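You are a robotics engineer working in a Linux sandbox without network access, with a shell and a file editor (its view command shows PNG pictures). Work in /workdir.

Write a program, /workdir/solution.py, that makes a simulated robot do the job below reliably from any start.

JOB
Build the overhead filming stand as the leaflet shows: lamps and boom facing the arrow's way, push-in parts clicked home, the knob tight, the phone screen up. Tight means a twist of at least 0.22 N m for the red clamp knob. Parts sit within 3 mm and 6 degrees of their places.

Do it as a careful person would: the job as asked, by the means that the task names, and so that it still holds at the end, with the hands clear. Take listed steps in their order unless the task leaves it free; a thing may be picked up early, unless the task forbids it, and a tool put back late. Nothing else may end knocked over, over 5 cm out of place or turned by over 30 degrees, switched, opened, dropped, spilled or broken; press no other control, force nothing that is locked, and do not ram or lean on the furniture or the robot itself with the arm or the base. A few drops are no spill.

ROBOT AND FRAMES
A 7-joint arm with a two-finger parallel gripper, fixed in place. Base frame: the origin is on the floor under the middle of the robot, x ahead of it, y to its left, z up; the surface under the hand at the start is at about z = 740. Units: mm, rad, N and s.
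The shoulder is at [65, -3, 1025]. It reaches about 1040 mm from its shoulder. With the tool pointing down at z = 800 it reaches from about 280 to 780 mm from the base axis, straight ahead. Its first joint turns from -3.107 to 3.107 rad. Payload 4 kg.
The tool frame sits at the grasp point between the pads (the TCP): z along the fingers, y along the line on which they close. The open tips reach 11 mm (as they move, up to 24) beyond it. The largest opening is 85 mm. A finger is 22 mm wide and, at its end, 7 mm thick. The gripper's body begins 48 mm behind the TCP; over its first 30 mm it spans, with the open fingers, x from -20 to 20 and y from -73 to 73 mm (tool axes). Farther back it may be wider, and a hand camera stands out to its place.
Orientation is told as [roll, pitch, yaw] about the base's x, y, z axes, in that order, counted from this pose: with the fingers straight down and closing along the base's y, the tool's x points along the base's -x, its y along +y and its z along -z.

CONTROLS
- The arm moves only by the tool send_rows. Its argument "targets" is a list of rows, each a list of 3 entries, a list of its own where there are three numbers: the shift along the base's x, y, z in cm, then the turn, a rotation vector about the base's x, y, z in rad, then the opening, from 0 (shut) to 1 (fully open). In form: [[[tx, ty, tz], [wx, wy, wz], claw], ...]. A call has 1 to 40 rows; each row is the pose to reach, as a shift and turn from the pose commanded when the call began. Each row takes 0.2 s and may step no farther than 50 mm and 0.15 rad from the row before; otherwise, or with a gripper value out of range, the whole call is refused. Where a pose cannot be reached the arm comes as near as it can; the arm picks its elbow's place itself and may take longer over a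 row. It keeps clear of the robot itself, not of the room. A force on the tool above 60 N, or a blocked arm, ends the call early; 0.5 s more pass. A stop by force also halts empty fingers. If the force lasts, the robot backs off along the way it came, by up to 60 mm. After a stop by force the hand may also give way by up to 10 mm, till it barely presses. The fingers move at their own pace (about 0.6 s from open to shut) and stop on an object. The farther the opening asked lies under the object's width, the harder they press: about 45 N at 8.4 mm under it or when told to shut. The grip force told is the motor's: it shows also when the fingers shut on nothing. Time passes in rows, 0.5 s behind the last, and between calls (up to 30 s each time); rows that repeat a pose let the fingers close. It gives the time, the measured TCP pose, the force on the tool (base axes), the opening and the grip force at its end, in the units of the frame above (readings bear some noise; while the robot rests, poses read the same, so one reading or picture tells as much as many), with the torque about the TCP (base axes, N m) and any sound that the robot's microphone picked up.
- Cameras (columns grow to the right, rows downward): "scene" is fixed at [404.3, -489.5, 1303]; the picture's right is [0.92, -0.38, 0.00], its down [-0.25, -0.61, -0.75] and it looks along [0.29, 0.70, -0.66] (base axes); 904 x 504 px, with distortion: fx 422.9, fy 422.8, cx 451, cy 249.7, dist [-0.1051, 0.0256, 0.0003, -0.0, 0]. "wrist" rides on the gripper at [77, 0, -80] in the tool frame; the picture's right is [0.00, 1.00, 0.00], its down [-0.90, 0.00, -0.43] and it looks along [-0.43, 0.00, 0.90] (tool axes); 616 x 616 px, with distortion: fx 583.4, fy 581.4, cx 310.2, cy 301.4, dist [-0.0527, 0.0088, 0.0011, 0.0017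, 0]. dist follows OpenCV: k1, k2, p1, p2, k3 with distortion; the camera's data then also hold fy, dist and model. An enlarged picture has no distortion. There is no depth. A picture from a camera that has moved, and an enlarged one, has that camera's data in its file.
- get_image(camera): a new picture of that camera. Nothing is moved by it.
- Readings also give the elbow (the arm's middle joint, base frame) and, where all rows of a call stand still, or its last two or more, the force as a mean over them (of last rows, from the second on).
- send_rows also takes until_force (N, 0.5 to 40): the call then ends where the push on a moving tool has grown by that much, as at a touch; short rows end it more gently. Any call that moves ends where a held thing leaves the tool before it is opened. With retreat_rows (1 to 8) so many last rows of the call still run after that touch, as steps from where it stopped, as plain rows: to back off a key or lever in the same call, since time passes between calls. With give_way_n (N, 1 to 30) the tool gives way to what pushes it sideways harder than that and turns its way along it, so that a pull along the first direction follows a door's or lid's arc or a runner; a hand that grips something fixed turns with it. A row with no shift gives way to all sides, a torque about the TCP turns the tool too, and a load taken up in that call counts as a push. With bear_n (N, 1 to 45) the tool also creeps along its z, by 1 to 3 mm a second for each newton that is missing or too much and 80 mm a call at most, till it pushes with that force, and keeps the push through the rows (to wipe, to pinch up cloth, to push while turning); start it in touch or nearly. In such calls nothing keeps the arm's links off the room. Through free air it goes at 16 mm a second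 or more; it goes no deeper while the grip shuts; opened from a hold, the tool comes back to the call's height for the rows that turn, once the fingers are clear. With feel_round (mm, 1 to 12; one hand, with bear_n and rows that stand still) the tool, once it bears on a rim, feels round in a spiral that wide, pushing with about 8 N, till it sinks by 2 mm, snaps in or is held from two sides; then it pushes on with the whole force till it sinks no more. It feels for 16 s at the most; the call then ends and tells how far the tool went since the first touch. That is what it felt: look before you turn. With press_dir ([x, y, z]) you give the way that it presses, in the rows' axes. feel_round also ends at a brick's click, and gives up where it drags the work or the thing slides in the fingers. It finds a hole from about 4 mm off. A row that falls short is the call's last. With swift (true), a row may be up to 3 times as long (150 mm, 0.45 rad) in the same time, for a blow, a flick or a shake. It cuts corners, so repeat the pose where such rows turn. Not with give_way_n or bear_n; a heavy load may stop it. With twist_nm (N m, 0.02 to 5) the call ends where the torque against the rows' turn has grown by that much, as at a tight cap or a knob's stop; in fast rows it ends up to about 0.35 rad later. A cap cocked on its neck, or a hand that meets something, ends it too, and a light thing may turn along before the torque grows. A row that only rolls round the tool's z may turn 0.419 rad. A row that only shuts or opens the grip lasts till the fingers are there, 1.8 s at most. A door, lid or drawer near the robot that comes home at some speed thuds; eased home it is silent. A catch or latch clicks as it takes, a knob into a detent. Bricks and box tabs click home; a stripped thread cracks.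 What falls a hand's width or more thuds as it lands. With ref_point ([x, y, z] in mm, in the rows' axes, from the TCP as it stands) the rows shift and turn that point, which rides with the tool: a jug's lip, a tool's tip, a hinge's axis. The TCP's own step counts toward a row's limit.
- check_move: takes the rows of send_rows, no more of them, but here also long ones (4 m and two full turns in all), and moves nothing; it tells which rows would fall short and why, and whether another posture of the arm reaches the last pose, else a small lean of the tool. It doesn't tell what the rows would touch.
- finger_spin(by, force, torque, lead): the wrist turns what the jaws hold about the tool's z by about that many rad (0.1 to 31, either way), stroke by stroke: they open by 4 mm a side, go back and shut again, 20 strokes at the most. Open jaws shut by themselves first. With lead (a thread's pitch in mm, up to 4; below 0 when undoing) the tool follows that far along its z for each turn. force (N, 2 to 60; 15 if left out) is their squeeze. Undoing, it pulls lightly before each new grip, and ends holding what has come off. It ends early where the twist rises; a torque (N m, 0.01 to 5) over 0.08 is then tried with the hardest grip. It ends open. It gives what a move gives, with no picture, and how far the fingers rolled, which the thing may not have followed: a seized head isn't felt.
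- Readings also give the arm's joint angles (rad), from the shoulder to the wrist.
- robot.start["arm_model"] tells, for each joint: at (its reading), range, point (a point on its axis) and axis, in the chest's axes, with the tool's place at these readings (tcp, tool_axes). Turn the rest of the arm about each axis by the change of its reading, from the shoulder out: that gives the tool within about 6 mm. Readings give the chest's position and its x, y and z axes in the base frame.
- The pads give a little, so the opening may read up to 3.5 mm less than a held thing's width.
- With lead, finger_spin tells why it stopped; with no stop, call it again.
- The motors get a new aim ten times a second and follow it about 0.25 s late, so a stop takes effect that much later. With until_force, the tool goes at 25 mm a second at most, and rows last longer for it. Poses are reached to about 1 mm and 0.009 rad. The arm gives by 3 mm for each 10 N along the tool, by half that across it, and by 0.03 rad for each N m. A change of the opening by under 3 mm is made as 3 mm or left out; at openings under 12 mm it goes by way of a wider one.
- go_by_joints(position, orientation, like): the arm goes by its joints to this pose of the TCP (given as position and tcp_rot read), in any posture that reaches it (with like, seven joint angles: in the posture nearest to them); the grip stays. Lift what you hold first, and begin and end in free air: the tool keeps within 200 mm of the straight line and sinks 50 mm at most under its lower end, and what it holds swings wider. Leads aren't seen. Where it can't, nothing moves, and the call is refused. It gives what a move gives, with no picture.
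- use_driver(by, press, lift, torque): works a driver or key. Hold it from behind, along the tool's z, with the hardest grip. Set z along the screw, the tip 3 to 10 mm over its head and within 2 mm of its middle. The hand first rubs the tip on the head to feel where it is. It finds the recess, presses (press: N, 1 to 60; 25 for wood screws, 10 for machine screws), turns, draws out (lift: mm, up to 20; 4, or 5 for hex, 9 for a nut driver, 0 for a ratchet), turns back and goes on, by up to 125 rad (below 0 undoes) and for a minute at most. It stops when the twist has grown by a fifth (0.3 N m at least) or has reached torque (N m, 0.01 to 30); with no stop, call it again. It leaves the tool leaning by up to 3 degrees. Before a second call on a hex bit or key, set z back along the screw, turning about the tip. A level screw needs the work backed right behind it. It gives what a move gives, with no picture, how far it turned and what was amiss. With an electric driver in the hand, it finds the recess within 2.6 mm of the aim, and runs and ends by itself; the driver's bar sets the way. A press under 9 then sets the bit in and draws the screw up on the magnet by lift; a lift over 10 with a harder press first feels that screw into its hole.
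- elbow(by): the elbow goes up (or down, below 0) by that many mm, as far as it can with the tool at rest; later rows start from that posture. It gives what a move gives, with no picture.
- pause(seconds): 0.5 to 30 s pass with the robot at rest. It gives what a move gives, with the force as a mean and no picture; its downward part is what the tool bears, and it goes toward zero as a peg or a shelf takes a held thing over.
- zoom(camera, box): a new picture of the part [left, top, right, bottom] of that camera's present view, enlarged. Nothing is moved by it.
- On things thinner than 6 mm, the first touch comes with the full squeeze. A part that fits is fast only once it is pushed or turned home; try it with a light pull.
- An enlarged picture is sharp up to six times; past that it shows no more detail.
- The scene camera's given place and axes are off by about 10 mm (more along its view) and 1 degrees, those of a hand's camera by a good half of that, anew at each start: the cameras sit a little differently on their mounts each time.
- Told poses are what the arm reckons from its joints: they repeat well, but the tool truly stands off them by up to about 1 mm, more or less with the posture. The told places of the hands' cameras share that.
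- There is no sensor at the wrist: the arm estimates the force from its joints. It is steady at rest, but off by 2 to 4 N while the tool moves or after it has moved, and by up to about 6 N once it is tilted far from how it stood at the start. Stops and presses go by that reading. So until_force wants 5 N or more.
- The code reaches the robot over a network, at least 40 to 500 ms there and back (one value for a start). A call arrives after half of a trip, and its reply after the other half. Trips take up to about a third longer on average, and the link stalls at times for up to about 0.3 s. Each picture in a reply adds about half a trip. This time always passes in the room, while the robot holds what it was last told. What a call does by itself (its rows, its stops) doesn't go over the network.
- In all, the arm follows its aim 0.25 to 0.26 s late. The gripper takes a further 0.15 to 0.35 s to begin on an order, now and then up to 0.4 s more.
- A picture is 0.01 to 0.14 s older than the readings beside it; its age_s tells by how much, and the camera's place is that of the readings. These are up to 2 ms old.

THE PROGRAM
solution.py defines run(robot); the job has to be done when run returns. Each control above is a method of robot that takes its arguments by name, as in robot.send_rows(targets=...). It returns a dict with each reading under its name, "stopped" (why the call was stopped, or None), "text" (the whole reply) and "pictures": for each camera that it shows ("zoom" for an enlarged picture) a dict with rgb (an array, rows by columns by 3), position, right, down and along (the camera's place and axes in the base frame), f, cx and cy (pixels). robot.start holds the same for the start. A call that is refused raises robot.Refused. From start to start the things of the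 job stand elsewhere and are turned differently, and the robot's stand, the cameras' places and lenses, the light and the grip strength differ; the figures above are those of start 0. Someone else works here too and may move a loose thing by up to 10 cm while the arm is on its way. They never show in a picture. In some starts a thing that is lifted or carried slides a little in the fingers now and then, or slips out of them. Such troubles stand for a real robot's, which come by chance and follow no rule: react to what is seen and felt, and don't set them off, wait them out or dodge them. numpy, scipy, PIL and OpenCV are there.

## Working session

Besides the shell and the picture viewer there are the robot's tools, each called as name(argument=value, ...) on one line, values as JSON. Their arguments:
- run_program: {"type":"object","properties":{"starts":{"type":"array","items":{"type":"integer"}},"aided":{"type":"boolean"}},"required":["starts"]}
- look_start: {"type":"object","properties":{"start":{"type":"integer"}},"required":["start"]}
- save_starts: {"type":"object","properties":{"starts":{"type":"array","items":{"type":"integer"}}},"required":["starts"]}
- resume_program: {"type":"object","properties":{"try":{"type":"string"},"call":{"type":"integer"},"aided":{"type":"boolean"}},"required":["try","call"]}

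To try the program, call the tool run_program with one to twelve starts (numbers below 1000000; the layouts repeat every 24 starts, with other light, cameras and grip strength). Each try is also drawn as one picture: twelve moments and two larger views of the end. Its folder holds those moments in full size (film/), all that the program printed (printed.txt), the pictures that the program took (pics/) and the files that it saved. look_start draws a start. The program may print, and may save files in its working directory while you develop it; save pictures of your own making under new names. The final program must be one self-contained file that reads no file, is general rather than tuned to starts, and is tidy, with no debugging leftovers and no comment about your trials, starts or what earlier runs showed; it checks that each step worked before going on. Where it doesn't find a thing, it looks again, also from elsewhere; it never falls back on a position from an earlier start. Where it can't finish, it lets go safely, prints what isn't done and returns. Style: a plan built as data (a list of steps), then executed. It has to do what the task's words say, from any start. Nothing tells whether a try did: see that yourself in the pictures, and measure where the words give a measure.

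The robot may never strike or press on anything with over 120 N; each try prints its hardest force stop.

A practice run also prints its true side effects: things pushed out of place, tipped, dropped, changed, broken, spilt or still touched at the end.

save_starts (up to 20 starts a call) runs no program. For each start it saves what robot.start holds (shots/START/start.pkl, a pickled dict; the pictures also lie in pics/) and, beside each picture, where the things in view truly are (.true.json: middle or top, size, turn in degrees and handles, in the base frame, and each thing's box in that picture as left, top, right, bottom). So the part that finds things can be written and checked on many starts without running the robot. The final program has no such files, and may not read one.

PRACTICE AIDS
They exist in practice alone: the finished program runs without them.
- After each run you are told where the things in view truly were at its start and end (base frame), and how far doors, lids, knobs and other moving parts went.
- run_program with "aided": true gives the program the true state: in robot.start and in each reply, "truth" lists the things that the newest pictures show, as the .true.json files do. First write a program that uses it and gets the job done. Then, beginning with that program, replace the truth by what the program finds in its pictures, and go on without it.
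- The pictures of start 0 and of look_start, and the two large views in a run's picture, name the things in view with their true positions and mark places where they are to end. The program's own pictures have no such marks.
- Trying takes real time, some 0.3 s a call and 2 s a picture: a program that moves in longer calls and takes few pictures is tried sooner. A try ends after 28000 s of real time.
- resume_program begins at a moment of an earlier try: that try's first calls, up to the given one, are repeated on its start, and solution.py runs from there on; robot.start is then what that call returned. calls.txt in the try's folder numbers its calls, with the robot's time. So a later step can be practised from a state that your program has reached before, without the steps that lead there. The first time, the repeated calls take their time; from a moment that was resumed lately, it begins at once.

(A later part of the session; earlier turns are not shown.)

```bash
cd /workdir; cat src/i_scout.py src/j_job.py
```

```text
# ---------------------------------------------------------------- looking

FOOT_VIEWS = [(0.6, 0.85), (1.6, 0.05), (PI, 0.15), (-1.6, 0.75), (-0.5, 0.4)]
SURVEY = [(330, 90, -0.6, 0.5), (170, 110, -0.5, 0.4), (10, 110, -0.3, 0.4), (-150, 110, -0.9, 0.45),
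          (-300, 110, -0.2, 0.5), (-330, -120, -0.3, 0.3), (-150, -150, -0.9, 0.3), (40, -150, -0.4, 0.15),
          (260, -120, -0.9, 0.4)]
WIDE_SURVEY = [(480, 0, -0.3, 0.5), (360, 280, -0.3, 0.7), (100, 200, -1.2, 0.6), (0, 220, 0.9, 0.7),
               (-100, 220, -0.3, 0.7), (-280, 300, -0.3, 0.7), (-450, 250, -0.3, 0.6), (-520, 0, -0.3, 0.5)]
KIT_SHAPE = Shape(FOOT.solids + BOARD.solids, 3.0)
ALL_YAWS = np.radians(np.arange(0, 360, 3))


def visit(arm, goal):
    """Moves high above the table, before anything is known of what stands on it."""
    arm.follow(between(arm.aim, goal, arm.turns_to(between(arm.aim, goal))))


def foot_guesses(arm):
    """Rough poses of the foot: from the fixed camera, then from the wrist camera all round the robot."""
    yield spot_foot(View(arm.robot.start["pictures"]["scene"]), (0, 0), 800, 6.0, ALL_YAWS, 420)[0]
    found = []
    for bearing in np.radians(np.arange(120, -121, -30)):
        target = apply(spin(bearing), (560, 0, TABLE_HEIGHT))
        visit(arm, viewing(target, 480, bearing - 0.3, 0.5))
        found.append(spot_foot(arm.look(), target, 200, 4.0, ALL_YAWS, 110))
    yield from (T for T, _ in sorted(found, key=second, reverse=True)[:3])


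def find_foot(arm):
    """The foot's pose and close views of it, which also tell how the wrist camera sits on its mount."""
    visit(arm, shifted(arm.aim, max(0, 1040 - arm.aim[2, 3]) * UP))
    for foot in foot_guesses(arm):
        out = heading(foot[:3, 3])
        visit(arm, viewing(apply(foot, (0, 0, 20)), 420, out + 0.6, 0.55))
        foot, share = fit_foot(arm.look(), foot, 90)
        if share > 0.35:
            views = []
            for aside, slant in FOOT_VIEWS:
                visit(arm, viewing(apply(foot, (0, 0, 20)), 370 if slant < 0.6 else 430, out + aside, slant))
                views.append(arm.look(apply(foot, FOOT.corners), 15))
            return guess_mount([fit_foot(view, foot, 40)[0] for view in views], views, arm.mount), views
    raise Trouble("the foot was not found")


class Scout:
    """Keeps the bench's model up to date by looking."""

    def __init__(self, arm):
        foot, close = find_foot(arm)
        self.arm, self.bench = arm, Bench(foot)
        self.planner = Planner(arm, self.bench)
        views = self.tour(SURVEY)
        self.bench.board = self.bench.foot.pose = calibrate(KIT_SHAPE, foot, close + views, arm.mount)
        self.bench.leaflet = self.bench.board @ LEAFLET_PLACE
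        self.bench.fit_leaflet(views)
        self.survey(views)

    def glance(self, target, distance, aside, slant, part=None):
        self.planner.go(self.planner.vantage(target, distance, aside, slant, part))
        return self.arm.look()

    def tour(self, stops):
        return [self.glance(apply(self.bench.board, (x, y, 20)), 450, aside, slant) for x, y, aside, slant in stops]

    def survey(self, views):
        """Searches views of the board for the missing parts, then the whole table."""
        self.bench.search(views, RESTS[:1])
        if self.bench.missing():
            self.bench.search(views + self.tour(WIDE_SURVEY))
        note("survey", self.bench)

    def seek(self, place=None):
        """Looks for the missing parts round a place, then everywhere."""
        bench = self.bench
        if place is not None:
            x, y, _ = apply(inverse(bench.board), place)
            views = self.tour([(x + dx, min(y + dy, 220), aside, 0.5) for dx, dy, aside in
                               ((60, 40, -1.2), (-60, 40, -0.3), (-60, -60, -1.0), (60, -60, 0.5))])
            bench.review(views)
            bench.search(views)
            note("seek", bench)
        if bench.missing():
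            views = self.tour(SURVEY)
            bench.review(views)
            self.survey(views)

    def locate(self, part):
        """Fits a loose part anew from two sides and checks its neighbours; seeks what is no longer there."""
        place = part.middle
        views = [self.glance(place, 380, aside, 0.6, part) for aside in (-1.4, -0.25)]
        T, worth = self.bench.settle(part, part.pose, views)
        note("locate", part, T, worth, views)
        part.pose = T if worth > LEAST_MERIT else None
        lost = len(self.bench.missing()) - (part.pose is None)
        self.bench.review(views)
        if len(self.bench.missing()) > lost:
            self.seek(place)
            return False
        return True

    def inspect(self, part, seat):
        """Fits a part near a seat from two sides, and with it the stand; gives its pose, or None if it is not there."""
        bench = self.bench
        views = [self.glance(apply(seat, part.shape.middle), 300, aside, 0.8, part) for aside in (-1.4, -0.25)]
        T, worth = max((bench.refit(part, shifted(seat, up * UP), views, (3, *FINE), (np.eye(3), (2, 2, 3, 0.03, 0.03, 0.1)))
                        for up in (0, 4)), key=second)
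        note("inspect", part, T, worth, views)
        for other in bench.parts:
            if other.fitted and other is not part and other.kind in ("boom", "cradle"):
                U, good = bench.refit(other, other.pose, views, (3, *FINE), (np.eye(3), (0.5, 0.5, 0.5, 0.02, 0.01, 0.02)))
                note("stand", other, U, good, views)
                other.pose = U if good > LEAST_MERIT else other.pose
        return T if worth > LEAST_MERIT else None


# ---------------------------------------------------------------- the job

@dataclass(frozen=True)
class Step:
    """Puts a part at a seat in the frame of an earlier step's part.

    The part goes depth mm in. The hand leaves it short mm above the seat, and finish names what takes it home.
    """
    name: str
    kind: str
    host: str
    seat: tuple
    depth: float
    finish: str = None
    short: float = 0.0


PLAN = [
    Step("microphone", "microphone", "foot", (-40, -43, 13), 12, "press"),
    Step("left lamp", "lamp", "foot", (44, 45, 13), 12, "press"),
    Step("right lamp", "lamp", "foot", (44, -45, 13), 12, "press"),
    Step("column", "column", "foot", (8, 0, 12), 28, "press"),
    Step("boom", "boom", "column", (0, 0, 141), 26),
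    Step("knob", "knob", "column", (0, 0, 161), 6.5, "screw", 5.5),
    Step("lower weight", "weight", "boom", (PIN, 0, 20), 34),
    Step("upper weight", "weight", "boom", (PIN, 0, 34), 20),
    Step("cradle", "cradle", "boom", (SLOT, 0, 8), 12, "press", 4.5),
    Step("phone", "phone", "cradle", (0, 0, 17), 6.5),
]
ATTEMPTS = 5
AWKWARD = 1.3
PRESS_POINTS = {"microphone": (0, 0, 84), "lamp": (0, 0, 92), "column": (0, 0, 167.5), "cradle": (0, 0, 17)}
THREAD_PITCH = 1.25
TIGHT = 0.33


def alike(kind, seat):
    """The poses that are as right for a part as its seat."""
    return [seat @ spin(angle) for angle in round_about(FOLDS[kind] or 12)]


def misfit(kind, seat, T):
    """How far a part's pose is off its seat: sideways and upwards in mm, and in rad."""
    D = inverse(seat) @ T
    yaw = wrap(FOLDS[kind] * heading(D[:3, 0])) / max(FOLDS[kind], 1)
    return length(D[:2, 3]), D[2, 3], float(np.hypot(yaw, length(swing(UP, D[:3, 2]))))


class Builder:
    def __init__(self, scout):
        self.scout, self.arm, self.bench, self.planner = scout, scout.arm, scout.bench, scout.planner
        self.stand = {"foot": self.bench.foot}
        self.checked = {}

    def seat(self, step):
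        return self.stand[step.host].pose @ pose(step.seat)

    # ------------------------------------------------------------ taking and leaving

    def take(self, part, grasp):
        arm = self.arm
        arm.opening = grasp.opening
        self.planner.go(backed(part.pose @ grasp.grip, BACK_OFF))
        view = arm.look()
        T, worth = self.bench.refit(part, part.pose, [view], FINE[:-1], (np.eye(3), (1, 1, 0.5, 0.01, 0.01, 0.03)))
        note("before grasp", part, T, worth, [view])
        if worth < 0.8 * LEAST_MERIT:
            raise Trouble(f"the {part.kind} is not where it was")
        part.pose = T
        if arm.line(part.pose @ grasp.grip, until_force=10):
            raise Trouble("the hand met something")
        arm.open_to(0)
        if not -4 < arm.gap - grasp.hold.width < 2.5:
            raise Trouble(f"the fingers closed to {arm.gap} mm on the {part.kind}")
        arm.load, arm.hold, arm.grip = part, grasp.hold, grasp.grip
        arm.line(shifted(arm.aim, LIFT * UP))

    def measure(self, host=None):
        """Fits the held part, which may have slid in the fingers, and its host in one picture."""
        arm, bench, part = self.arm, self.bench, self.arm.load
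        view = arm.look(apply(arm.aim @ inverse(arm.grip), part.shape.corners), 22)
        tool = view.hand[0][1]
        part.pose = tool @ inverse(arm.grip)
        fits = [bench.refit(part, part.pose, [view], FINE, (tool[:3, :3], (1, 0.7, 1, 0.01, 0.02, 0.015)))]
        for x, z, tilt in ((0, 0, 0), (0, 5, 0), (0, -5, 0), (4, 0, 0), (-4, 0, 0), (0, 0, 0.12), (0, 0, -0.12)):
            guess = tool @ pose((x, 0, z), (0, tilt, 0)) @ inverse(arm.grip)
            fits.append(bench.refit(part, guess, [view], (4, 3, *FINE), (tool[:3, :3], (5, 0.7, 5, 0.01, 0.15, 0.015))))
        T, worth = max(fits, key=second)
        T, worth = fits[0] if fits[0][1] > 0.93 * worth else (T, worth)
        note("in hand", part, T, worth, [view])
        if worth < 0.7 * LEAST_MERIT:
            raise Trouble(f"the {part.kind} does not show in the fingers")
        part.pose, arm.grip = T, inverse(T) @ tool
        if host:
            T, worth = bench.refit(host, host.pose, [view], FINE, (np.eye(3), (1, 1, 0.3, 0.001, 0.001, 0.004)))
            note("host", host, T, worth, [view])
            host.pose = T if worth > 0.7 * LEAST_MERIT else host.pose

    def let_go(self):
        arm = self.arm
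        arm.load.pose, arm.load = arm.tool @ inverse(arm.grip), None
        arm.open_to(arm.hold.width + 12)
        arm.line(backed(arm.aim, BACK_OFF))

    def set_down(self, seat):
        """Puts the held part down on the table."""
        arm = self.arm
        self.planner.go(shifted(seat @ arm.grip, HOVER * UP))
        self.measure()
        arm.line(shifted(seat @ arm.grip, 6 * UP), until_force=7)
        arm.line(shifted(seat @ arm.grip, -3 * UP), step=3, until_force=6)
        self.let_go()

    def park(self, part, most=np.inf):
        """Moves a part to an open spot, if that costs less than most."""
        grasp = self.planner.grasp(part, self.planner.parking(part), 0, most=most)
        note("park", part.kind, grasp)
        if grasp:
            self.take(part, grasp)
            self.set_down(grasp.seat)
        return grasp

    # ------------------------------------------------------------ looking ahead

    def later_cost(self, part, steps):
        """What taking a part will cost once the steps before its own have made the stand bigger."""
        future = copy.copy(self.bench)
        last = max(k for k, step in enumerate(steps) if step.kind == part.kind)
        gone = {step.kind for step in steps[:last]} - {part.kind}
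        future.parts = [other for other in self.bench.parts if other.fitted or other.kind not in gone]
        poses = {name: other.pose for name, other in self.stand.items()}
        for step in steps[:last]:
            poses[step.name] = poses[step.host] @ pose(step.seat)
            future.parts.append(Part(step.kind, poses[step.name], True))
        step = steps[last]
        seats = alike(part.kind, poses[step.host] @ pose(step.seat))
        grasp = Planner(self.arm, future).grasp(part, seats, step.depth, step.short, 3 * AWKWARD)
        return grasp.cost if grasp else np.inf

    def clear_ahead(self, steps):
        """Parks the parts that the growing stand would keep the hand from."""
        for part in self.bench.loose():
            if part.kind in ("microphone", "lamp", steps[0].kind) or part.pose is None:
                continue
            if part in self.checked and length(self.checked[part] - part.middle) < 6:
                continue
            cost = self.later_cost(part, steps)
            note("ahead", part.kind, cost)
            if cost > AWKWARD and self.planner.grasp(part, self.planner.parking(part), 0, most=cost - 0.5):
                while part.pose is not None and not self.scout.locate(part):
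                    pass
                cost = self.later_cost(part, steps)
                if cost > AWKWARD:
                    self.park(part, cost - 0.5)
                    continue
            if cost <= AWKWARD:
                self.checked[part] = part.middle

    # ------------------------------------------------------------ putting a part in

    def choose(self, step):
        """A part for the step and a grasp that takes it to its seat, after parking it if need be."""
        for _ in range(5):
            if not self.bench.loose(step.kind):
                self.scout.seek()
            if not self.bench.loose(step.kind):
                raise Trouble(f"no {step.kind} was found")
            if not all(part.pose is not None and self.scout.locate(part) for part in self.bench.loose(step.kind)):
                continue
            choices = [(part, self.planner.grasp(part, alike(step.kind, self.seat(step)), step.depth, step.short))
                       for part in self.bench.loose(step.kind)]
            part, grasp = min(choices, key=lambda choice: choice[1].cost if choice[1] else np.inf)
            if grasp:
                note("grasp", grasp)
                turn = inverse(self.seat(step)) @ grasp.seat
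                part.pose, grasp.grip = part.pose @ inverse(turn), turn @ grasp.grip
                return part, grasp
            if not any(self.park(part) for part, _ in choices):
                break
        raise Trouble(f"no way to take the {step.kind}")

    def insert(self, step):
        """Lines the held part up over its seat and slides it in, feeling for the hole if it stays on the rim."""
        arm, part, host = self.arm, self.arm.load, self.stand[step.host]

        def above(height):
            return shifted(self.seat(step) @ arm.grip, height * UP)

        def height():
            return arm.tool[2, 3] - above(0)[2, 3]

        over = above(step.depth + HOVER)
        self.planner.go(over if step.host == "foot" else over @ pose((0, 35, 0)))
        for _ in range(3):
            self.measure(host)
            arm.line(above(step.depth + HOVER))
            arm.line(above(step.depth + 4), until_force=7)
            self.measure(host)
            arm.line(above(step.depth + 2), until_force=7)
            arm.line(above(step.short - 2), step=5, until_force=7)
            note("lowered", height())
            if height() > step.short + 3:
                arm.bear(12, 5, feel_round=3)
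                note("felt", height())
            self.measure(host)
            aside, up, turn = misfit(step.kind, self.seat(step), part.pose)
            note("misfit", aside, up, turn)
            if aside < 2 and up < step.short + 3.5 and turn < 0.1:
                return
            arm.line(shifted(arm.aim, (step.depth - up + HOVER) * UP))
        raise Trouble(f"the {step.kind} did not go in")

    def press(self, step, part):
        """Pushes a part with the shut finger tips, harder and harder until it clicks."""
        arm = self.arm
        wanted = 1 + sum(other.finish == "press" and other.name in self.stand for other in PLAN)
        if arm.clicks >= wanted:
            return
        touch = self.planner.touch(apply(part.pose, PRESS_POINTS[part.kind]))
        arm.open_to(0)
        self.planner.go(shifted(touch, 25 * UP))
        arm.look()
        arm.line(shifted(touch, 5 * UP), until_force=7)
        arm.line(shifted(touch, -7 * UP), step=4, until_force=7)
        for force in (12, 18, 24, 30, 38):
            if arm.clicks < wanted:
                arm.bear(force, 12)
                note("pressed", force, arm.tool[2, 3] - touch[2, 3], arm.clicks)
        arm.line(shifted(touch, 40 * UP))
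        arm.open_to(OPEN)
        if arm.clicks < wanted:
            raise Trouble(f"the {part.kind} did not click")

    def screw(self, step, part):
        """Turns the knob down in half turns, leaning on it so that the column stays in its socket."""
        arm = self.arm
        home = self.seat(step)
        axis, free = part.pose[:3, 3], []
        arm.line(shifted(arm.aim, (home[2, 3] + 5.5 - part.pose[2, 3]) * UP))

        def roll(angle, sink, stride, **options):
            start, count = arm.aim, int(np.ceil(abs(angle) / stride))
            return arm.send([shifted(turned(start, angle * u * UP, axis), -sink * u * UP)
                             for u in np.arange(1, count + 1) / count], **options)

        def twist():
            return arm.reading["ft_torque"][2]

        lowest = arm.aim[2, 3] - 5.5
        for stroke in range(16):
            arm.line(shifted(arm.aim, -2.5 * UP))
            if stroke == 0:
                roll(2.4 - arm.reading["joint angles"][6], 0, 0.14)
                roll(-PI / 2, 0.3, 0.08)
            if roll(-PI, THREAD_PITCH / 2, 0.08, twist_nm=0.17) or (len(free) > 3 and twist() > np.median(free) + 0.17):
                arm.line(shifted(arm.tool, -2.5 * UP))
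                twists = []
                while len(twists) < 15:
                    roll(-0.04, 0, 0.015)
                    twists.append(twist() - np.median(free or [0.1]))
                    note("twist", twists[-1])
                    if len(twists) > 1 and min(twists[-2:]) > TIGHT:
                        roll(0.02, -2.5, 0.007)
                        return self.let_go()
            else:
                free.append(twist())
            note("stroke", twist(), arm.clicks, arm.tool[2, 3] - lowest)
            arm.line(shifted(arm.aim, max(2.5, lowest - arm.aim[2, 3]) * UP))
            arm.load = None
            arm.open_to(arm.hold.width + 12)
            roll(np.round((1.5 - arm.reading["joint angles"][6]) / (PI / 6)) * PI / 6, 0, 0.3)
            arm.load = part
            arm.open_to(0)
        raise Trouble("the knob did not get tight")

    # ------------------------------------------------------------ a whole step

    def perform(self, steps):
        step = steps[0]
        self.clear_ahead(steps)
        part, grasp = self.choose(step)
        self.take(part, grasp)
        self.insert(step)
        if step.finish != "screw":
            self.let_go()
        if step.finish:
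            getattr(self, step.finish)(step, part)
        seat = self.seat(step) if FOLDS[step.kind] else self.seat(step) @ spin(heading((inverse(self.seat(step)) @ part.pose)[:3, 0]))
        T = self.scout.inspect(part, seat)
        if T is None:
            raise Trouble(f"the {step.name} does not show in its place")
        aside, up, turn = misfit(step.kind, self.seat(step), T)
        note("result", aside, up, turn)
        part.pose, part.fitted = halfway(T, seat) if step.kind not in ("boom", "cradle") else T, True
        self.stand[step.name] = part

    def build(self, steps):
        for k in range(len(steps)):
            note("STEP", PLAN.index(steps[k]))
            self.perform(steps[k:])


def run(robot):
    Builder(Scout(Arm(robot))).build(PLAN)
```

```bash
cd /workdir; cat src/d_view.py src/e_search.py src/e_search2.py
```

```text
# ---------------------------------------------------------------- pictures

def camera_pose(picture):
    T = np.eye(4)
    axes = np.array([picture["right"], picture["down"], picture["along"]], float).T
    T[:3, :3] = Rotation.from_matrix(axes).as_matrix()
    T[:3, 3] = picture["position"]
    return T


class View:
    """A picture without distortion, and the pose of the camera that took it."""

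    def __init__(self, picture, mount=None, hand=()):
        self.K = np.array([[picture["f"], 0, picture["cx"]],
                           [0, picture.get("fy", picture["f"]), picture["cy"]], [0, 0, 1.0]])
        self.rgb = np.ascontiguousarray(picture["rgb"], np.uint8)
        if "dist" in picture:
            self.rgb = cv2.undistort(self.rgb, self.K, np.array(picture["dist"], float))
        self.told = camera_pose(picture)
        self.mount = np.eye(4) if mount is None else mount
        self.hand = list(hand)
        self.tones = {}

    @property
    def pose(self):
        return self.told @ self.mount

    def project(self, points):
        """Pixels and depths of points."""
        local = apply(inverse(self.pose), points)
        depth = np.maximum(local[..., 2], 1e-3)
        return local[..., :2] / depth[..., None] * self.K.diagonal()[:2] + self.K[:2, 2], depth

    def covers(self, points, border=4):
        pixels, depth = self.project(points)
        size = np.array(self.rgb.shape[1::-1])
        return (depth > 20) & (pixels > border).all(-1) & (pixels < size - 1 - border).all(-1)

    def shows(self, points, others):
        """Which points are in the picture and not behind the hand or the other things."""
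        seen = self.covers(points)
        for shape, T in [*self.hand, *others]:
            if seen.any():
                back = inverse(T)
                seen[seen] = ~shape.hides(apply(back, self.pose[:3, 3]), apply(back, points[seen]))
        return seen

    def tone(self, blur):
        """The picture on a log scale, on which edges count alike in light and in shade."""
        if blur not in self.tones:
            self.tones = {blur: np.log(cv2.GaussianBlur(self.rgb.astype(np.float32), (0, 0), blur) + 25)}
        return self.tones[blur]


def lookup(image, pixels):
    pixels = np.ascontiguousarray(pixels, np.float32)
    return cv2.remap(image, pixels, None, cv2.INTER_LINEAR, borderMode=cv2.BORDER_REPLICATE)


# ---------------------------------------------------------------- fitting shapes to edges

FAINT_EDGE = 0.012
ANY = (-9, 9)
COLOURS = {  # ranges of red over green, green over blue, and green, on the log scale
    "red": ((0.3, 9), (-9, 0.25), ANY), "yellow": ((-0.1, 0.4), (0.3, 9), ANY),
    "brown": ((0.15, 0.5), (0.05, 0.5), ANY), "grey": ((-0.2, 0.22), (-9, 0.3), ANY),
    "white": ((-0.2, 0.22), (-9, 0.25), (4.5, 9)), "dark": (ANY, ANY, (0, 4.8)),
    "glass": ((-0.2, 0.2), ANY, ANY)}


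def find_edges(view, points, along, reach):
    """Searches across each projected edge, up to reach mm, for the picture's edge.

    Gives the normals of the planes of sight, the offsets in mm and the edges' clearness.
    """
    pixels, depth = view.project(points)
    tangent = unit(view.project(points + 0.1 * along)[0] - pixels)
    across = np.c_[-tangent[:, 1], tangent[:, 0]]
    scale = view.K[0, 0] / depth
    span = max(2.5, reach * float(np.median(scale)))
    stride = max(1.0, span / 14)
    steps = np.arange(-int(span / stride) - 2, int(span / stride) + 3) * stride
    image = view.tone(0.8 if stride < 1.5 else 1.6)
    line = pixels[:, None] + steps[:, None] * across[:, None]
    before, middle, after = (lookup(image, line + k * 1.5 * tangent[:, None]) for k in (-1, 0, 1))
    profile = (before + middle + after) / 3
    slope = np.linalg.norm(profile[:, 2:] - profile[:, :-2], axis=2) / 2
    aslant = np.linalg.norm(after - before, axis=2)[:, 2:-2] / 3 * stride
    a, b, c = slope[:, :-2], slope[:, 1:-1], slope[:, 2:]
    peak = (b >= a) & (b > c) & (aslant < 0.45 * b + 0.003)
    clear = peak * b ** 2 / (b ** 2 + (2 * FAINT_EDGE) ** 2) * (b > 0.7 * FAINT_EDGE)
    merit = clear * (b / b.max(1, keepdims=True).clip(1e-6)) ** 0.25 * np.exp(-(steps[2:-2] / span) ** 2)
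    rows, best = np.arange(len(points)), merit.argmax(1)
    a, b, c = a[rows, best], b[rows, best], c[rows, best]
    between = ((a - c) / np.minimum(2 * (a - 2 * b + c), -1e-9)).clip(-0.5, 0.5)
    offset = (steps[2:-2][best] + between * stride) / scale
    slant = ((pixels - view.K[:2, 2]) / view.K.diagonal()[:2] * across).sum(1)
    return np.c_[across, -slant] @ view.pose[:3, :3].T, offset, clear[rows, best]


def visible_edges(shape, T, view, others, most=500):
    """Points, directions and lengths, in the shape's frame, of its edges that a view shows."""
    eye = apply(inverse(T), view.pose[:3, 3])
    index = shape.outline(eye)
    index = index[view.shows(apply(T, shape.points[index]), others)]
    skip = len(index) // most + 1
    index = index[::skip]
    points, along = shape.points[index], shape.along[index]
    size = shape.size[index] * skip * np.linalg.norm(np.cross(along, unit(points - eye)), axis=1)
    return points, along, size


def edge_terms(view, T, edges, reach):
    """One view's part in a least-squares step: points, normals, offsets and weights."""
    points, along, size = edges
    points = apply(T, points)
    normals, offset, clear = find_edges(view, points, along @ T[:3, :3].T, reach)
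    pixel = float(np.median(view.project(points)[1])) / view.K[0, 0]
    noise = max(0.35 * reach, 0.6 * pixel)
    return points, normals, offset, size * clear / (noise ** 2 + offset ** 2) / 8


def slopes(points, normals, about):
    return np.c_[normals, np.cross(points - about, normals)]


def nudged(T, step, about):
    return shifted(turned(T, step[3:], about), step[:3])


def fit(shape, T, views, others=(), reaches=(5, 3, 2, 1.2, 0.7, 0.4), slack=None):
    """The pose near T that lays the shape's edges on those in the views.

    slack tells how far T may be off: along and about the three axes of a frame.
    """
    axes, spread = slack or (np.eye(3), (30, 30, 30, 0.7, 0.7, 0.7))
    scaled = np.kron(np.eye(2), axes) / spread
    prior = scaled @ scaled.T
    first = T
    for reach in reaches:
        sights = [(view, visible_edges(shape, T, view, others)) for view in views]
        for _ in range(3):
            about = apply(T, shape.middle)
            moved = np.r_[about - apply(first, shape.middle), turn_between(first, T)]
            A, b = prior.copy(), -prior @ moved
            for view, edges in sights:
                if len(edges[0]) > 5:
                    points, normals, offset, weight = edge_terms(view, T, edges, reach)
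                    J = slopes(points, normals, about)
                    A += J.T @ (J * weight[:, None])
                    b += J.T @ (offset * weight)
            T = nudged(T, np.linalg.solve(A, b), about)
    return T


def agreement(shape, T, views, others=(), tolerance=0.5):
    """The share of the shape's visible edges that the views bear out, and their length in mm."""
    good = total = 0.0
    for view in views:
        points, along, size = visible_edges(shape, T, view, others)
        if len(points) > 5:
            points = apply(T, points)
            _, offset, clear = find_edges(view, points, along @ T[:3, :3].T, 2 * tolerance)
            pixel = view.project(points)[1] / view.K[0, 0]
            good += (size * clear * np.exp(-offset ** 2 / (tolerance ** 2 + pixel ** 2))).sum()
            total += size.sum()
    return good / max(total, 1e-6), total


def colouring(shape, T, views, others=()):
    """The share of the shape's visible faces that have their colours in the views."""
    good = total = 1e-6
    for view in views:
        eye, points = apply(inverse(T), view.pose[:3, 3]), shape.skin + 0.1 * shape.skin_normals
        facing = (unit(eye - points) * shape.skin_normals).sum(1)
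        index = np.flatnonzero((facing > 0.25) & np.isin(shape.skin_colours, list(COLOURS)))
        index = index[~shape.hides(eye, points[index]) & view.shows(apply(T, points[index]), others)]
        if len(index):
            red, green, blue = lookup(view.tone(0.8), view.project(apply(T, points[index]))[0][None])[0].T
            tone = np.c_[red - green, green - blue, green]
            low, high = np.array([COLOURS[c] for c in shape.skin_colours[index]]).transpose(2, 0, 1)
            good += facing[index] @ ((tone > low) & (tone < high)).all(1)
            total += facing[index].sum()
    return good / total


def calibrate(shape, T, views, mount, others=(), reaches=(12, 9, 7, 5, 4, 3, 2, 1.5)):
    """Fits the shape's pose together with the camera's error on its mount (changed in place)."""
    prior = np.diag(1 / np.array([50, 50, 50, 0.5, 0.5, 0.5, 6, 6, 6, 0.02, 0.02, 0.02]) ** 2)
    for reach in reaches:
        sights = [(view, visible_edges(shape, T, view, others, 900)) for view in views]
        for _ in range(3):
            about = apply(T, shape.middle)
            A = prior.copy()
            b = -prior @ np.r_[np.zeros(6), mount[:3, 3], turn_between(np.eye(4), mount)]
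            for view, edges in sights:
                if len(edges[0]) > 5:
                    points, normals, offset, weight = edge_terms(view, T, edges, reach)
                    local = apply(inverse(view.pose), points), normals @ view.pose[:3, :3]
                    J = np.c_[slopes(points, normals, about), -slopes(*local, 0)]
                    weight *= 30 / max(weight.sum(), 30)
                    A += J.T @ (J * weight[:, None])
                    b += J.T @ (offset * weight)
            step = np.linalg.solve(A, b)
            T = nudged(T, step[:6], about)
            mount[:] = mount @ pose(step[6:9], step[9:])
    return T


def guess_mount(poses, views, mount):
    """One pose and the camera's error on its mount (changed in place) from the poses fitted in single views."""
    sightings = [inverse(view.pose) @ T for T, view in zip(poses, views)]

    def errors(x):
        T = poses[0] @ pose(x[:3], x[3:6])
        offs = [inverse(T) @ view.told @ pose(x[6:9], x[9:]) @ seen for view, seen in zip(views, sightings)]
        return np.concatenate([x[6:9] / 10, x[9:] / 0.02,
                               *(np.r_[D[:3, 3], 100 * turn_between(np.eye(4), D)] for D in offs)])

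    x = least_squares(errors, np.zeros(12), loss="soft_l1").x
    mount[:] = pose(x[6:9], x[9:])
    return poses[0] @ pose(x[:3], x[3:6])


# ---------------------------------------------------------------- finding the foot

TABLE_HEIGHT = 740.0
WARMTH = {"wood": 0.45, "blue": -0.5, "yellow": 1.3, "dark": 0.0}


def spot_foot(view, middle, radius, cell, yaws, extent):
    """The foot's rough pose and its merit, by matching warm and cold colours on the table's plane.

    extent is the half size of the piece of board round the foot that is matched.
    """
    height = TABLE_HEIGHT + BOARD_THICKNESS
    ticks = np.arange(-radius - extent, radius + extent, cell)
    ground = np.stack([*np.meshgrid(ticks, ticks), np.zeros((len(ticks),) * 2)], -1) + [*middle[:2], height + 8]
    tone = view.tone(1.6)
    warmth = lookup(tone[..., 0] - tone[..., 2], view.project(ground)[0]).clip(-0.8, 1.2)
    seen = view.covers(ground)
    if not seen.any():
        return np.eye(4), 0.0
    warmth[~seen] = np.median(warmth[seen])
    side = int(extent / cell)
    best = np.eye(4), 0.0
    for yaw in yaws:
        pattern = np.zeros((2 * side + 1,) * 2, np.float32)
        for solid in (*BOARD.solids, *FOOT.solids):
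            hull = cv2.convexHull(np.int32(16 * (apply(spin(yaw), solid.corners)[:, :2] / cell + side)))
            cv2.fillConvexPoly(pattern, hull, WARMTH[solid.colour], shift=4)
        pattern -= cv2.blur(pattern, (side // 2 * 2 + 1,) * 2)
        merit = cv2.matchTemplate(warmth, pattern - pattern.mean(), cv2.TM_CCORR) / (pattern ** 2).sum()
        row, column = np.unravel_index(merit.argmax(), merit.shape)
        if merit[row, column] > best[1]:
            best = pose([*ground[row + side, column + side, :2], height], (0, 0, yaw)), float(merit[row, column])
    return best


def fit_foot(view, guess, radius):
    """The foot's pose in one view and its agreement, from a rough guess."""
    yaws = heading(guess[:3, 0]) + np.radians(np.arange(-9, 10, 3))
    rough = spot_foot(view, guess[:3, 3], radius, 1.5, yaws, 90)[0]
    fits = [fit(FOOT, shifted(rough, (rough[:3, 3] - view.pose[:3, 3]) * farther), [view],
                reaches=(8, 6, 4, 3, 2, 1.2, 0.7)) for farther in (0, 0.025, -0.025)]
    return max(((T, agreement(FOOT, T, [view])[0]) for T in fits), key=second)




# ---------------------------------------------------------------- finding the parts

FOLDS = {"microphone": 0, "lamp": 1, "column": 4, "boom": 1, "knob": 0, "weight": 0, "cradle": 2, "phone": 2}
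DIRECTIONS = 8
TILE = 96.0


def sphere(count):
    z, t = 1 - (2 * np.arange(count) + 1) / count, np.arange(count) * PI * (3 - 5 ** 0.5)
    return np.c_[np.sqrt(1 - z ** 2) * np.cos(t), np.sqrt(1 - z ** 2) * np.sin(t), z]


SIGHTS = sphere(160)


@cache
def sketches(kind, count=48):
    """Evenly spread points, with their directions, on a part's outline as seen from each of SIGHTS."""
    shape, found = SHAPES[kind], []
    for sight in SIGHTS:
        index = shape.outline(shape.middle + 450 * sight)
        run = np.cumsum(shape.size[index] * np.linalg.norm(np.cross(shape.along[index], sight), axis=1))
        index = index[np.searchsorted(run, (np.arange(count) + 0.5) / count * run[-1])]
        found.append([shape.points[index] - shape.middle, shape.along[index]])
    return np.float32(found)


def turns_at_rest(kind, tilts, grain):
    """Rotations of a part at the given tilts, so close together that its rim moves by about grain."""
    shape, folds = SHAPES[kind], FOLDS[kind]
    girth = np.linalg.norm(shape.corners[:, :2] - shape.middle[:2], axis=1).max()
    turns = []
    for tilt in tilts:
        flat = abs(np.sin(tilt)) < 0.01
        yaws = 1 if flat else int(np.ceil(2 * PI * shape.radius * abs(np.sin(tilt)) / grain))
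        rolls = int(np.ceil(2 * PI * girth / grain / folds)) if folds else 1
        rolls = 4 // folds if folds and abs(np.cos(tilt)) < 0.01 else rolls
        turns += [spin(2 * PI * i / yaws) @ pose(turn=(0, tilt, 0)) @ spin(2 * PI * k / rolls / max(folds, 1))
                  for i in range(yaws) for k in range(rolls)]
    return np.array(turns)[:, :3, :3]


def edge_maps(view, known, blur):
    """How much each pixel speaks for an edge in each direction, leaving out those of known things."""
    tone = view.tone(0.8)
    dx, dy = (cv2.Sobel(tone, cv2.CV_32F, k, 1 - k, scale=1 / 8) for k in (1, 0))
    xx, yy, xy = (cv2.blur((a * b).sum(2), (3, 3)) for a, b in ((dx, dx), (dy, dy), (dx, dy)))
    strength = np.hypot(xx - yy, 2 * xy)
    clear, angle = strength / (strength + (4 * FAINT_EDGE) ** 2), np.arctan2(2 * xy, xx - yy)
    unknown = np.ones(clear.shape, np.uint8)
    for shape, T in known:
        points, along, size = visible_edges(shape, T, view, (), 9000)
        ends = [view.project(apply(T, points + k * along * shape.step / 2))[0] for k in (-1, 1)]
        cv2.polylines(unknown, list(np.int32(np.stack(ends, 1).round())), False, 0, 5)
    free = np.ones(clear.shape, np.uint8)
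    for shape, T in view.hand:
        for solid in shape.solids:
            corners = view.project(apply(T, solid.corners))[0].clip(-9000, 9000)
            cv2.fillConvexPoly(free, cv2.convexHull(np.int32(corners)), 0)
    free = cv2.erode(free, np.ones((9, 9)))
    maps = []
    for k in range(DIRECTIONS):
        response = clear * unknown * free * np.cos(angle - 2 * PI * k / DIRECTIONS).clip(0) ** 2
        response = cv2.GaussianBlur(cv2.dilate(response, np.ones((blur, blur))), (0, 0), blur / 3)
        response = (response - 0.6 * cv2.blur(response, (41, 41)) - 0.15) * free
        maps.append(np.pad(response, ((1, 1), (0, 0))))
    return np.float32(np.vstack(maps))


def votes(kind, turns, lifts, places, view, maps):
    """One view's votes for a part's middle at each lift over each place, with the matching turn."""
    sight = unit(view.pose[:3, 3] - places.mean(0) - lifts[:, None] * UP)
    nearest = (np.einsum("rji,rj->ri", turns, sight) @ SIGHTS.T).argmax(1)
    points, along = np.einsum("rij,rkmj->krmi", turns, sketches(kind)[nearest])
    points = (points + lifts[:, None, None] * UP).reshape(-1, 3)
    ends = [view.project(places.mean(0) + points + k * along.reshape(-1, 3))[0] for k in (0, 1)]
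    right, down = (ends[1] - ends[0]).T
    direction = np.round(np.arctan2(right, -down) / PI * DIRECTIONS) % DIRECTIONS
    lens = view.K @ view.pose[:3, :3].T
    a, b = np.float32(points @ lens.T).T[:, :, None], np.float32((places - view.pose[:3, 3]) @ lens.T).T
    depth, rows = np.maximum(a[2] + b[2], 1), view.rgb.shape[0]
    u, v = (a[0] + b[0]) / depth, ((a[1] + b[1]) / depth).clip(-1, rows)
    v += np.float32(1 + direction * (rows + 2))[:, None]
    return cv2.remap(maps, u, v, cv2.INTER_NEAREST).reshape(len(turns), -1, len(places)).mean(1)


def guesses(kind, tilts, tiles, views, maps, ground, cell):
    """Rough poses of a part at rest on the tiles, the best first."""
    shape = SHAPES[kind]
    turns = turns_at_rest(kind, tilts, 1.5 * cell)
    lifts = -((shape.corners - shape.middle) @ turns[:, 2].T).min(0)
    ticks = np.arange(cell / 2, TILE, cell) - TILE / 2
    grid = np.array([(x, y, 0) for x in ticks for y in ticks])
    found = []
    for tile in tiles:
        places = tile + grid
        places[:, 2] = ground(places)
        watching = [(view, m) for view, m in zip(views, maps) if view.covers(places[::7] + 30 * UP).any()]
        for first in range(0, len(turns), 100):
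            some = slice(first, first + 100)
            total = sum((votes(kind, turns[some], lifts[some], places, view, m) for view, m in watching),
                        np.zeros((len(turns[some]), len(places))))
            for index in np.argsort(-total, axis=None)[:30]:
                r, p = np.unravel_index(index, total.shape)
                T = pose(places[p] + lifts[some][r] * UP)
                T[:3, :3] = turns[some][r]
                found.append((total[r, p], T @ pose(-shape.middle)))
    return [T for _, T in sorted(found, key=lambda guess: -guess[0])]
```

```bash
cd /workdir; cat dev/x_note.py dev/build.py dev/ed.py dev/lib.py dev/t11.py dev/t13.py dev/truth.py; ls runs; ls runs/014_start4 | head -50
```

```text
import pickle as _pickle, os as _os, traceback as _tb
from PIL import Image as _Image
np.set_printoptions(precision=2, suppress=True, linewidth=170)
_n = [0, 0]
_O = {}
def _show(T): return f"{T[:3,3]} rpy {Rotation.from_matrix(T[:3,:3]).as_euler('xyz',degrees=True).round(1)}"
def _pack(views): return [(v.K, v.told, v.hand[0][1], v.gap, cv2.imencode('.jpg', v.rgb, [1, 95])[1]) for v in views]
def _state():
    b, arm = _O['bench'], _O['arm']
    return dict(board=b.board, leaflet=b.leaflet, mount=arm.mount, parts=[(p.kind, p.pose, p.fitted) for p in b.parts], aim=arm.aim, gap=arm.gap, opening=arm.opening, clicks=arm.clicks)
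def note(what, *a):
    if a and isinstance(a[0], Part) and len(a) == 4:
        part, T, worth, views = a
        _n[0] += 1
        was = T if part.pose is None else part.pose
        print(f"  [{_n[0]}] {what} {part.kind} m {worth:.2f} d {T[:3,3]-was[:3,3]} {np.degrees(turn_between(was,T)).round(1)} at {_show(T)}")
        ims = []
        for v in views:
            im = v.rgb.copy()
            p = visible_edges(part.shape, T, v, _O['bench'].things(part), 500)[0]
            for q in v.project(apply(T, p))[0]:
                cv2.circle(im, tuple(int(x) for x in np.round(q * 16)), 10, (0, 255, 0), -1, cv2.LINE_AA, 4)
            ims.append(im)
        _Image.fromarray(np.hstack(ims)).save(f"n{_n[0]:03d}_{what.replace(' ','_')}_{part.kind}.jpg", quality=85)
        _pickle.dump(dict(_state(), what=what, kind=part.kind, T=T, prior=part.pose, index=_O['bench'].parts.index(part) if part in _O['bench'].parts else None, views=_pack(views)), open(f"n{_n[0]:03d}.pkl", "wb"))
    elif a and isinstance(a[0], Bench):
        print(' ', what, '; '.join(f"{p.kind[:4]} " + ('MISSING' if p.pose is None else f"{p.middle.round().astype(int)} t{np.degrees(np.arccos(min(1,p.pose[2,2]))):.0f}") for p in a[0].parts if not p.fitted))
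    elif what == 'STEP':
        B = _O['builder']
        print(f"STEP {a[0]} {PLAN[a[0]].name} after call {_n[1]} t {B.arm.reading['t']}")
        _pickle.dump(dict(_state(), step=a[0], call=_n[1], stand={k: B.bench.parts.index(p) for k, p in B.stand.items()}, shoulder=B.arm.shoulder,
                          lens=(B.arm.lens.K, B.arm.lens.rgb.shape)), open(f"state{a[0]}.pkl", "wb"))
    else:
        print(" ", what, *[f"cost {x.cost:.2f} w {x.hold.width} open {x.opening} grip {_show(x.grip @ DOWN)}" if isinstance(x, Grasp) else round(float(x), 2) if isinstance(x, float) else x for x in a])
def _keep(cls, name):
    old = cls.__init__
    def init(self, *a): _O[name] = self; old(self, *a)
    cls.__init__ = init
_keep(Arm, 'arm'); _keep(Bench, 'bench'); _keep(Builder, 'builder')
_view = Arm.view
def _view2(self, picture):
    v = _view(self, picture); v.gap = self.gap; return v
Arm.view = _view2
_search = Bench.search
def _search2(self, views, *a):
    _n[0] += 1
    _pickle.dump(dict(_state(), what='search', views=_pack(views)), open(f"n{_n[0]:03d}.pkl", "wb"))
    print(f"  [{_n[0]}] search for", [p.kind for p in self.missing()], 'in', len(views), 'views')
    return _search(self, views, *a)
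Bench.search = _search2
class _Spy:
    def __init__(self, robot): self._r = robot
    def __getattr__(self, name):
        f = getattr(self._r, name)
        if name in ('start', 'Refused'): return f
        def call(**k):
            r = f(**k); _n[1] += 1
            opts = {a: b for a, b in k.items() if a not in ('targets', 'press_dir')}
            if name == 'send_rows':
                extra = [l for l in r['text'].split('\n') if not any(l.startswith(x) for x in ('t:', 'position', 'tcp_rot', 'wrist_force', 'ft_torque', 'finger_gap', 'grip_force', 'joint', 'elbow', 'chest', 'mean'))]
                if 'bear_n' in opts or extra:
                    print(f"      > {_n[1]} t {r['t']} {opts} F {r['wrist_force']} Mz {r['ft_torque'][2]} gap {r['finger_gap']} p {r['position']}", ' | '.join(extra).replace("the commanded pose now lies on the row's line, as far along as the tool got", '').replace('the force on the tool changed by as much as was asked', 'force')[:260])
            return r
        return call
_run = run
def run(robot):
    robot = _Spy(robot)
    if not RESUME:
        return _run(robot)
    d = _pickle.load(open(RESUME, 'rb')); _n[1] = d['call']
    arm = Arm.__new__(Arm); _O['arm'] = arm
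    arm.robot, arm.reading, arm.aim, arm.opening, arm.mount, arm.clicks, arm.shoulder = robot, robot.start, d['aim'], d['opening'], d['mount'], d['clicks'], d['shoulder']
    arm.load = arm.hold = arm.grip = None
    K, size = d['lens']
    arm.lens = View(dict(f=K[0,0], fy=K[1,1], cx=K[0,2], cy=K[1,2], rgb=np.zeros(size, np.uint8), position=[0,0,0], right=[1,0,0], down=[0,1,0], along=[0,0,1]))
    b = Bench(d['board']); b.leaflet = d['leaflet']
    for p, (k, T, f) in zip(b.parts, d['parts']): p.pose, p.fitted = T, f
    sc = Scout.__new__(Scout); sc.arm, sc.bench, sc.planner = arm, b, Planner(arm, b)
    B = Builder(sc); B.stand = {k: b.parts[i] for k, i in d['stand'].items()}
    B.build(PLAN[d['step']:])
"""build.py [resume state file] -> debug solution.py ; build.py final -> clean solution.py"""
import glob,sys,re
s=''.join(open(f).read().rstrip()+'\n\n\n' for f in sorted(glob.glob('/workdir/src/*.py')))
s=re.sub(r'\n{4,}','\n\n\n',s)
if sys.argv[1:]==['final']:
    s=re.sub(r'^ *note\(.*\)\n','',s,flags=re.M)
else:
    s+=f'RESUME = {(sys.argv[1:] or [None])[0]!r}\n'+open('/workdir/dev/x_note.py').read()
open('/workdir/solution.py','w').write(s.rstrip()+'\n')
compile(s,'solution.py','exec')
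def sub(path, old, new, count=1):
    path='/workdir/src/'+path if '/' not in path else path
    s=open(path).read(); assert old in s, (path, old); open(path,'w').write(s.replace(old,new,count))
import glob,json,pickle,sys,os
import numpy as np
np.set_printoptions(precision=3,suppress=True,linewidth=160)
from PIL import Image
for _f in sorted(glob.glob('/workdir/src/*.py')): exec(compile(open(_f).read(),_f,'exec'))
def loadpic(path):
    c=json.load(open(path.replace('.png','.json')))
    c['rgb']=np.array(Image.open(path).convert('RGB'))
    return c
def draw(view,items,others=(),scale=1,colour=(0,255,0),img=None):
    im=cv2.resize(view.rgb,None,fx=scale,fy=scale,interpolation=cv2.INTER_CUBIC) if img is None else img
    for sh,T in items:
        p,a,s=visible_edges(sh,T,view,others,5000)
        if len(p)==0: continue
        for q in view.project(apply(T,p))[0]:
            cv2.circle(im,tuple(int(x) for x in np.round(((q+.5)*scale-.5)*16)),10,colour,-1,cv2.LINE_AA,4)
    return im
def sheet(ims,out,cols=3,w=None):
    if w: ims=[cv2.resize(i,(w,int(i.shape[0]*w/i.shape[1])),interpolation=cv2.INTER_AREA) for i in ims]
    H=max(i.shape[0] for i in ims);W=max(i.shape[1] for i in ims);n=(len(ims)+cols-1)//cols
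    M=np.zeros((H*n,W*cols,3),np.uint8)
    for k,i in enumerate(ims): M[k//cols*H:k//cols*H+i.shape[0],k%cols*W:k%cols*W+i.shape[1]]=i
    Image.fromarray(M).save(out)
def show(T): return f"{T[:3,3].round(2)} rpy {Rotation.from_matrix(T[:3,:3]).as_euler('xyz',degrees=True).round(2)}"
def fitdims(make,dims,cases,free=None,reaches=(2,1.2,.7,.4,.3,.2,.2),others=(),slack=None):
    """cases: list of [T, views]; joint fit of dims and poses"""
    dims=dict(dims); free=free or list(dims); d0=dict(dims)
    for reach in reaches:
        sh=make(**dims)
        every=lambda s:[x for so in s.solids for x in (so,*so.holes)]
        ends=lambda s:[np.vstack(c) for c in zip(*(x.edges[:2] for x in every(s)))]
        a,b=ends(sh); Ds=[]
        for k in free:
            a2,b2=ends(make(**{**dims,k:dims[k]+.01})); Ds.append(((a2-a)/.01,(b2-b)/.01))
        nf=len(free); n=nf+6*len(cases); A=np.zeros((n,n)); B=np.zeros(n)
        A[range(nf),range(nf)]=1/2.**2; B[:nf]=[(d0[k]-dims[k])/4 for k in free]
        for ci,c in enumerate(cases):
            T=c[0]; about=apply(T,sh.middle); o=nf+6*ci
            A[range(o,o+6),range(o,o+6)]+=1/np.array(c[2] if len(c)>2 else [10,10,10,.2,.2,.2])**2
            for v in c[1]:
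                e=visible_edges(sh,T,v,others,3000)
                if len(e[0])<6: continue
                P,N,off,w=edge_terms(v,T,e,reach)
                u=(((e[0][:,None]-a)*(b-a)).sum(2)/((b-a)**2).sum(1).clip(1e-9)).clip(0,1)
                dist=np.linalg.norm(a+u[...,None]*(b-a)-e[0][:,None],axis=2); j=dist.argmin(1); u=u[np.arange(len(j)),j][:,None]
                J=np.zeros((len(P),n)); Nl=N@T[:3,:3]
                for i,(da,db) in enumerate(Ds): J[:,i]=((da[j]*(1-u)+db[j]*u)*Nl).sum(1)
                J[:,o:o+6]=slopes(P,N,about)
                A+=J.T@(J*w[:,None]); B+=J.T@(off*w)
        x=np.linalg.solve(A,B); sd=np.sqrt(np.diag(np.linalg.inv(A)))
        for i,k in enumerate(free): dims[k]+=x[i]
        for ci,c in enumerate(cases): c[0]=nudged(c[0],x[nf+6*ci:nf+6*ci+6],apply(c[0],sh.middle))
    print({k:f'{dims[k]:.2f}±{sd[i]:.2f}' for i,k in enumerate(free)})
    return dims
def loadsurvey(path):
    d=pickle.load(open(path,'rb')); d['mount']=np.eye(4); d['views']={}
    for e in d['log']:
        K=e['K']; T=e['told']
        v=View(dict(f=K[0,0],fy=K[1,1],cx=K[0,2],cy=K[1,2],rgb=cv2.imdecode(e['jpg'],1),position=T[:3,3],right=T[:3,0],down=T[:3,1],along=T[:3,2]),d['mount'],[(finger_shape(round(e['gap'])),T@inverse(d['camera']))])
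        v.tool=e['tool']; d['views'].setdefault(e['kind'],[]).append(v)
    return d
def loadnote(path):
    d=pickle.load(open(path,'rb')); V=[]
    for K,T,tool,gap,jpg in d['views']:
        V.append(View(dict(f=K[0,0],fy=K[1,1],cx=K[0,2],cy=K[1,2],rgb=cv2.imdecode(jpg,1),position=T[:3,3],right=T[:3,0],down=T[:3,1],along=T[:3,2]),d['mount'],[(finger_shape(round(gap)),tool)]))
    d['views']=V
    return d
exec(open('/workdir/dev/lib.py').read()); exec(open('/workdir/dev/truth.py').read())
import time
def note(*a): pass
C=pickle.load(open('dev/calib.pkl','rb'))
for s in map(int,sys.argv[1:]):
    d=loadsurvey(f'runs/008_start{s}/survey.pkl'); F,m,L=C[s]; d['mount'][:]=m
    V=d['views']['survey']; b=Bench(F); b.leaflet=L
    t=time.time(); b.search(V,RESTS[:1]); log=[round(time.time()-t,1)]
    if any(p.pose is None for p in b.parts):
        V=V+d['views']['wide']
        for r in RESTS: t=time.time(); b.search(V,[r]); log.append((round(time.time()-t,1),sum(p.pose is None for p in b.parts)))
    print('start',s,log)
    for p in b.parts[1:]:
        if p.pose is None: print('   ',p.kind,'MISSING'); continue
        T,me=b.refit(p,p.pose,V,(1.2,.8))
        tr=min((x for x in truth(s) if x['kind']==p.kind),key=lambda x:length(p.middle-x['centre']))
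        e=p.middle-tr['centre']; dy=(np.degrees(heading(p.pose[:3,0]))-tr['yaw']+180)%360-180; tl=np.degrees(np.arccos(min(1,p.pose[2,2])))
        if FOLDS[p.kind]==0: dy=0
        elif FOLDS[p.kind]>1: n=360/FOLDS[p.kind]; dy=(dy+n/2)%n-n/2
        if length(e)>2 or abs(dy)>3 or abs(tl-tr['tilt'])>2.5 or me<.5: print('    %-10s merit %.2f err %s dyaw %.1f tilt %.1f (%d)'%(p.kind,me,e.round(1),dy,tl,tr['tilt']))
    pickle.dump([(p.kind,p.pose) for p in b.parts],open(f'dev/bench{s}.pkl','wb'))
exec(open('/workdir/dev/lib.py').read())
import time
def note(*a): pass
C=pickle.load(open('dev/calib.pkl','rb'))
class R:
    def __init__(s,n): s.start=pickle.load(open(f'shots/{n}/start.pkl','rb'))
class S: pass
def c(g): return round(g.cost,2) if g else None
for s in map(int,sys.argv[1:]):
    F,m,L=C[s]; b=Bench(F); b.leaflet=L; arm=Arm(R(s)); pl=Planner(arm,b)
    for p,(k,T) in zip(b.parts[1:],pickle.load(open(f'dev/bench{s}.pkl','rb'))[-10:]): p.pose=T
    sc=S(); sc.arm,sc.bench,sc.planner=arm,b,pl; sc.locate=lambda p:True
    B=Builder(sc)
    def park(part,most=np.inf):
        g=pl.grasp(part,pl.parking(part),0,most=most); print('      park',part.kind,c(g),'instead of',round(most+.5,2), g and (apply(inverse(F),g.seat[:3,3]).round(),round(g.seat[2,2],1)))
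        if g: part.pose=g.seat
        return g
    B.park=park; sc.seek=lambda *a:None
    print('start',s); line=''
    for k,step in enumerate(PLAN):
        t=time.time(); B.clear_ahead(PLAN[k:]); t0=time.time()-t; t=time.time()
        try:
            p,g=B.choose(step)
        except Trouble as e:
            print('   !!!',step.name,e,round(time.time()-t,1)); p=(b.loose(step.kind) or b.missing())[0]; p.pose=B.stand[step.host].pose@pose(step.seat); p.fitted=True; B.stand[step.name]=p; continue
        t1=time.time()-t
        arm.aim=shifted(p.pose@g.grip,LIFT*UP); arm.reading=dict(arm.reading,finger_gap=g.hold.width); arm.reading['joint angles']=[0]*6+[arm.roll(arm.aim)]; arm.opening=0; arm.load,arm.grip=p,g.grip
        try: w=pl.route(shifted(g.seat@g.grip,(step.depth+HOVER)*UP)); r=''
        except Trouble as e: r='!!!'+str(e)
        arm.load=None
        line+=' | %s %.2f t%.0f %.0f+%.0fs%s'%(step.kind[:3],g.cost,np.degrees(np.arccos(-g.grip[2,2])),t0,t1,r)
        p.pose=B.seat(step); p.fitted=True; B.stand[step.name]=p
    print(line)
import json
NAMES={'steel counterweight':'weight','wooden boom':'boom','red phone':'phone','small fill lamp':'lamp','small microphone':'microphone','square column':'column','red clamp knob':'knob','yellow phone cradle':'cradle'}
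def truth(s):
    th={}
    for cam in ('scene','wrist'):
        for t in json.load(open(f'/workdir/shots/{s}/pics/000_{cam}.true.json'))['things']:
            if t['name'] in NAMES: th[(t['name'],tuple(t['centre']))]=dict(t,kind=NAMES[t['name']])
    return list(th.values())
002_start1
003_start0
004_start0
005_start0
006_start0
007_start2
007_start6
008_start0
008_start1
008_start10
008_start11
008_start2
008_start3
008_start4
008_start5
008_start6
008_start7
008_start8
008_start9
009_start4
010_start4
011_start4
012_start4
013_start4
014_start4
calls.txt
film
film.png
n001.pkl
n002.pkl
n002_locate_weight.jpg
n003.pkl
n003_before_grasp_weight.jpg
n004.pkl
n004_in_hand_weight.jpg
n005.pkl
n005_locate_microphone.jpg
n006.pkl
n006_before_grasp_microphone.jpg
n007.pkl
n007_in_hand_microphone.jpg
n008.pkl
n008_host_foot.jpg
n009.pkl
n009_in_hand_microphone.jpg
n010.pkl
n010_host_foot.jpg
n011.pkl
n011_in_hand_microphone.jpg
n012.pkl
n012_host_foot.jpg
pics
printed.txt
solution.py
state0.pkl
```

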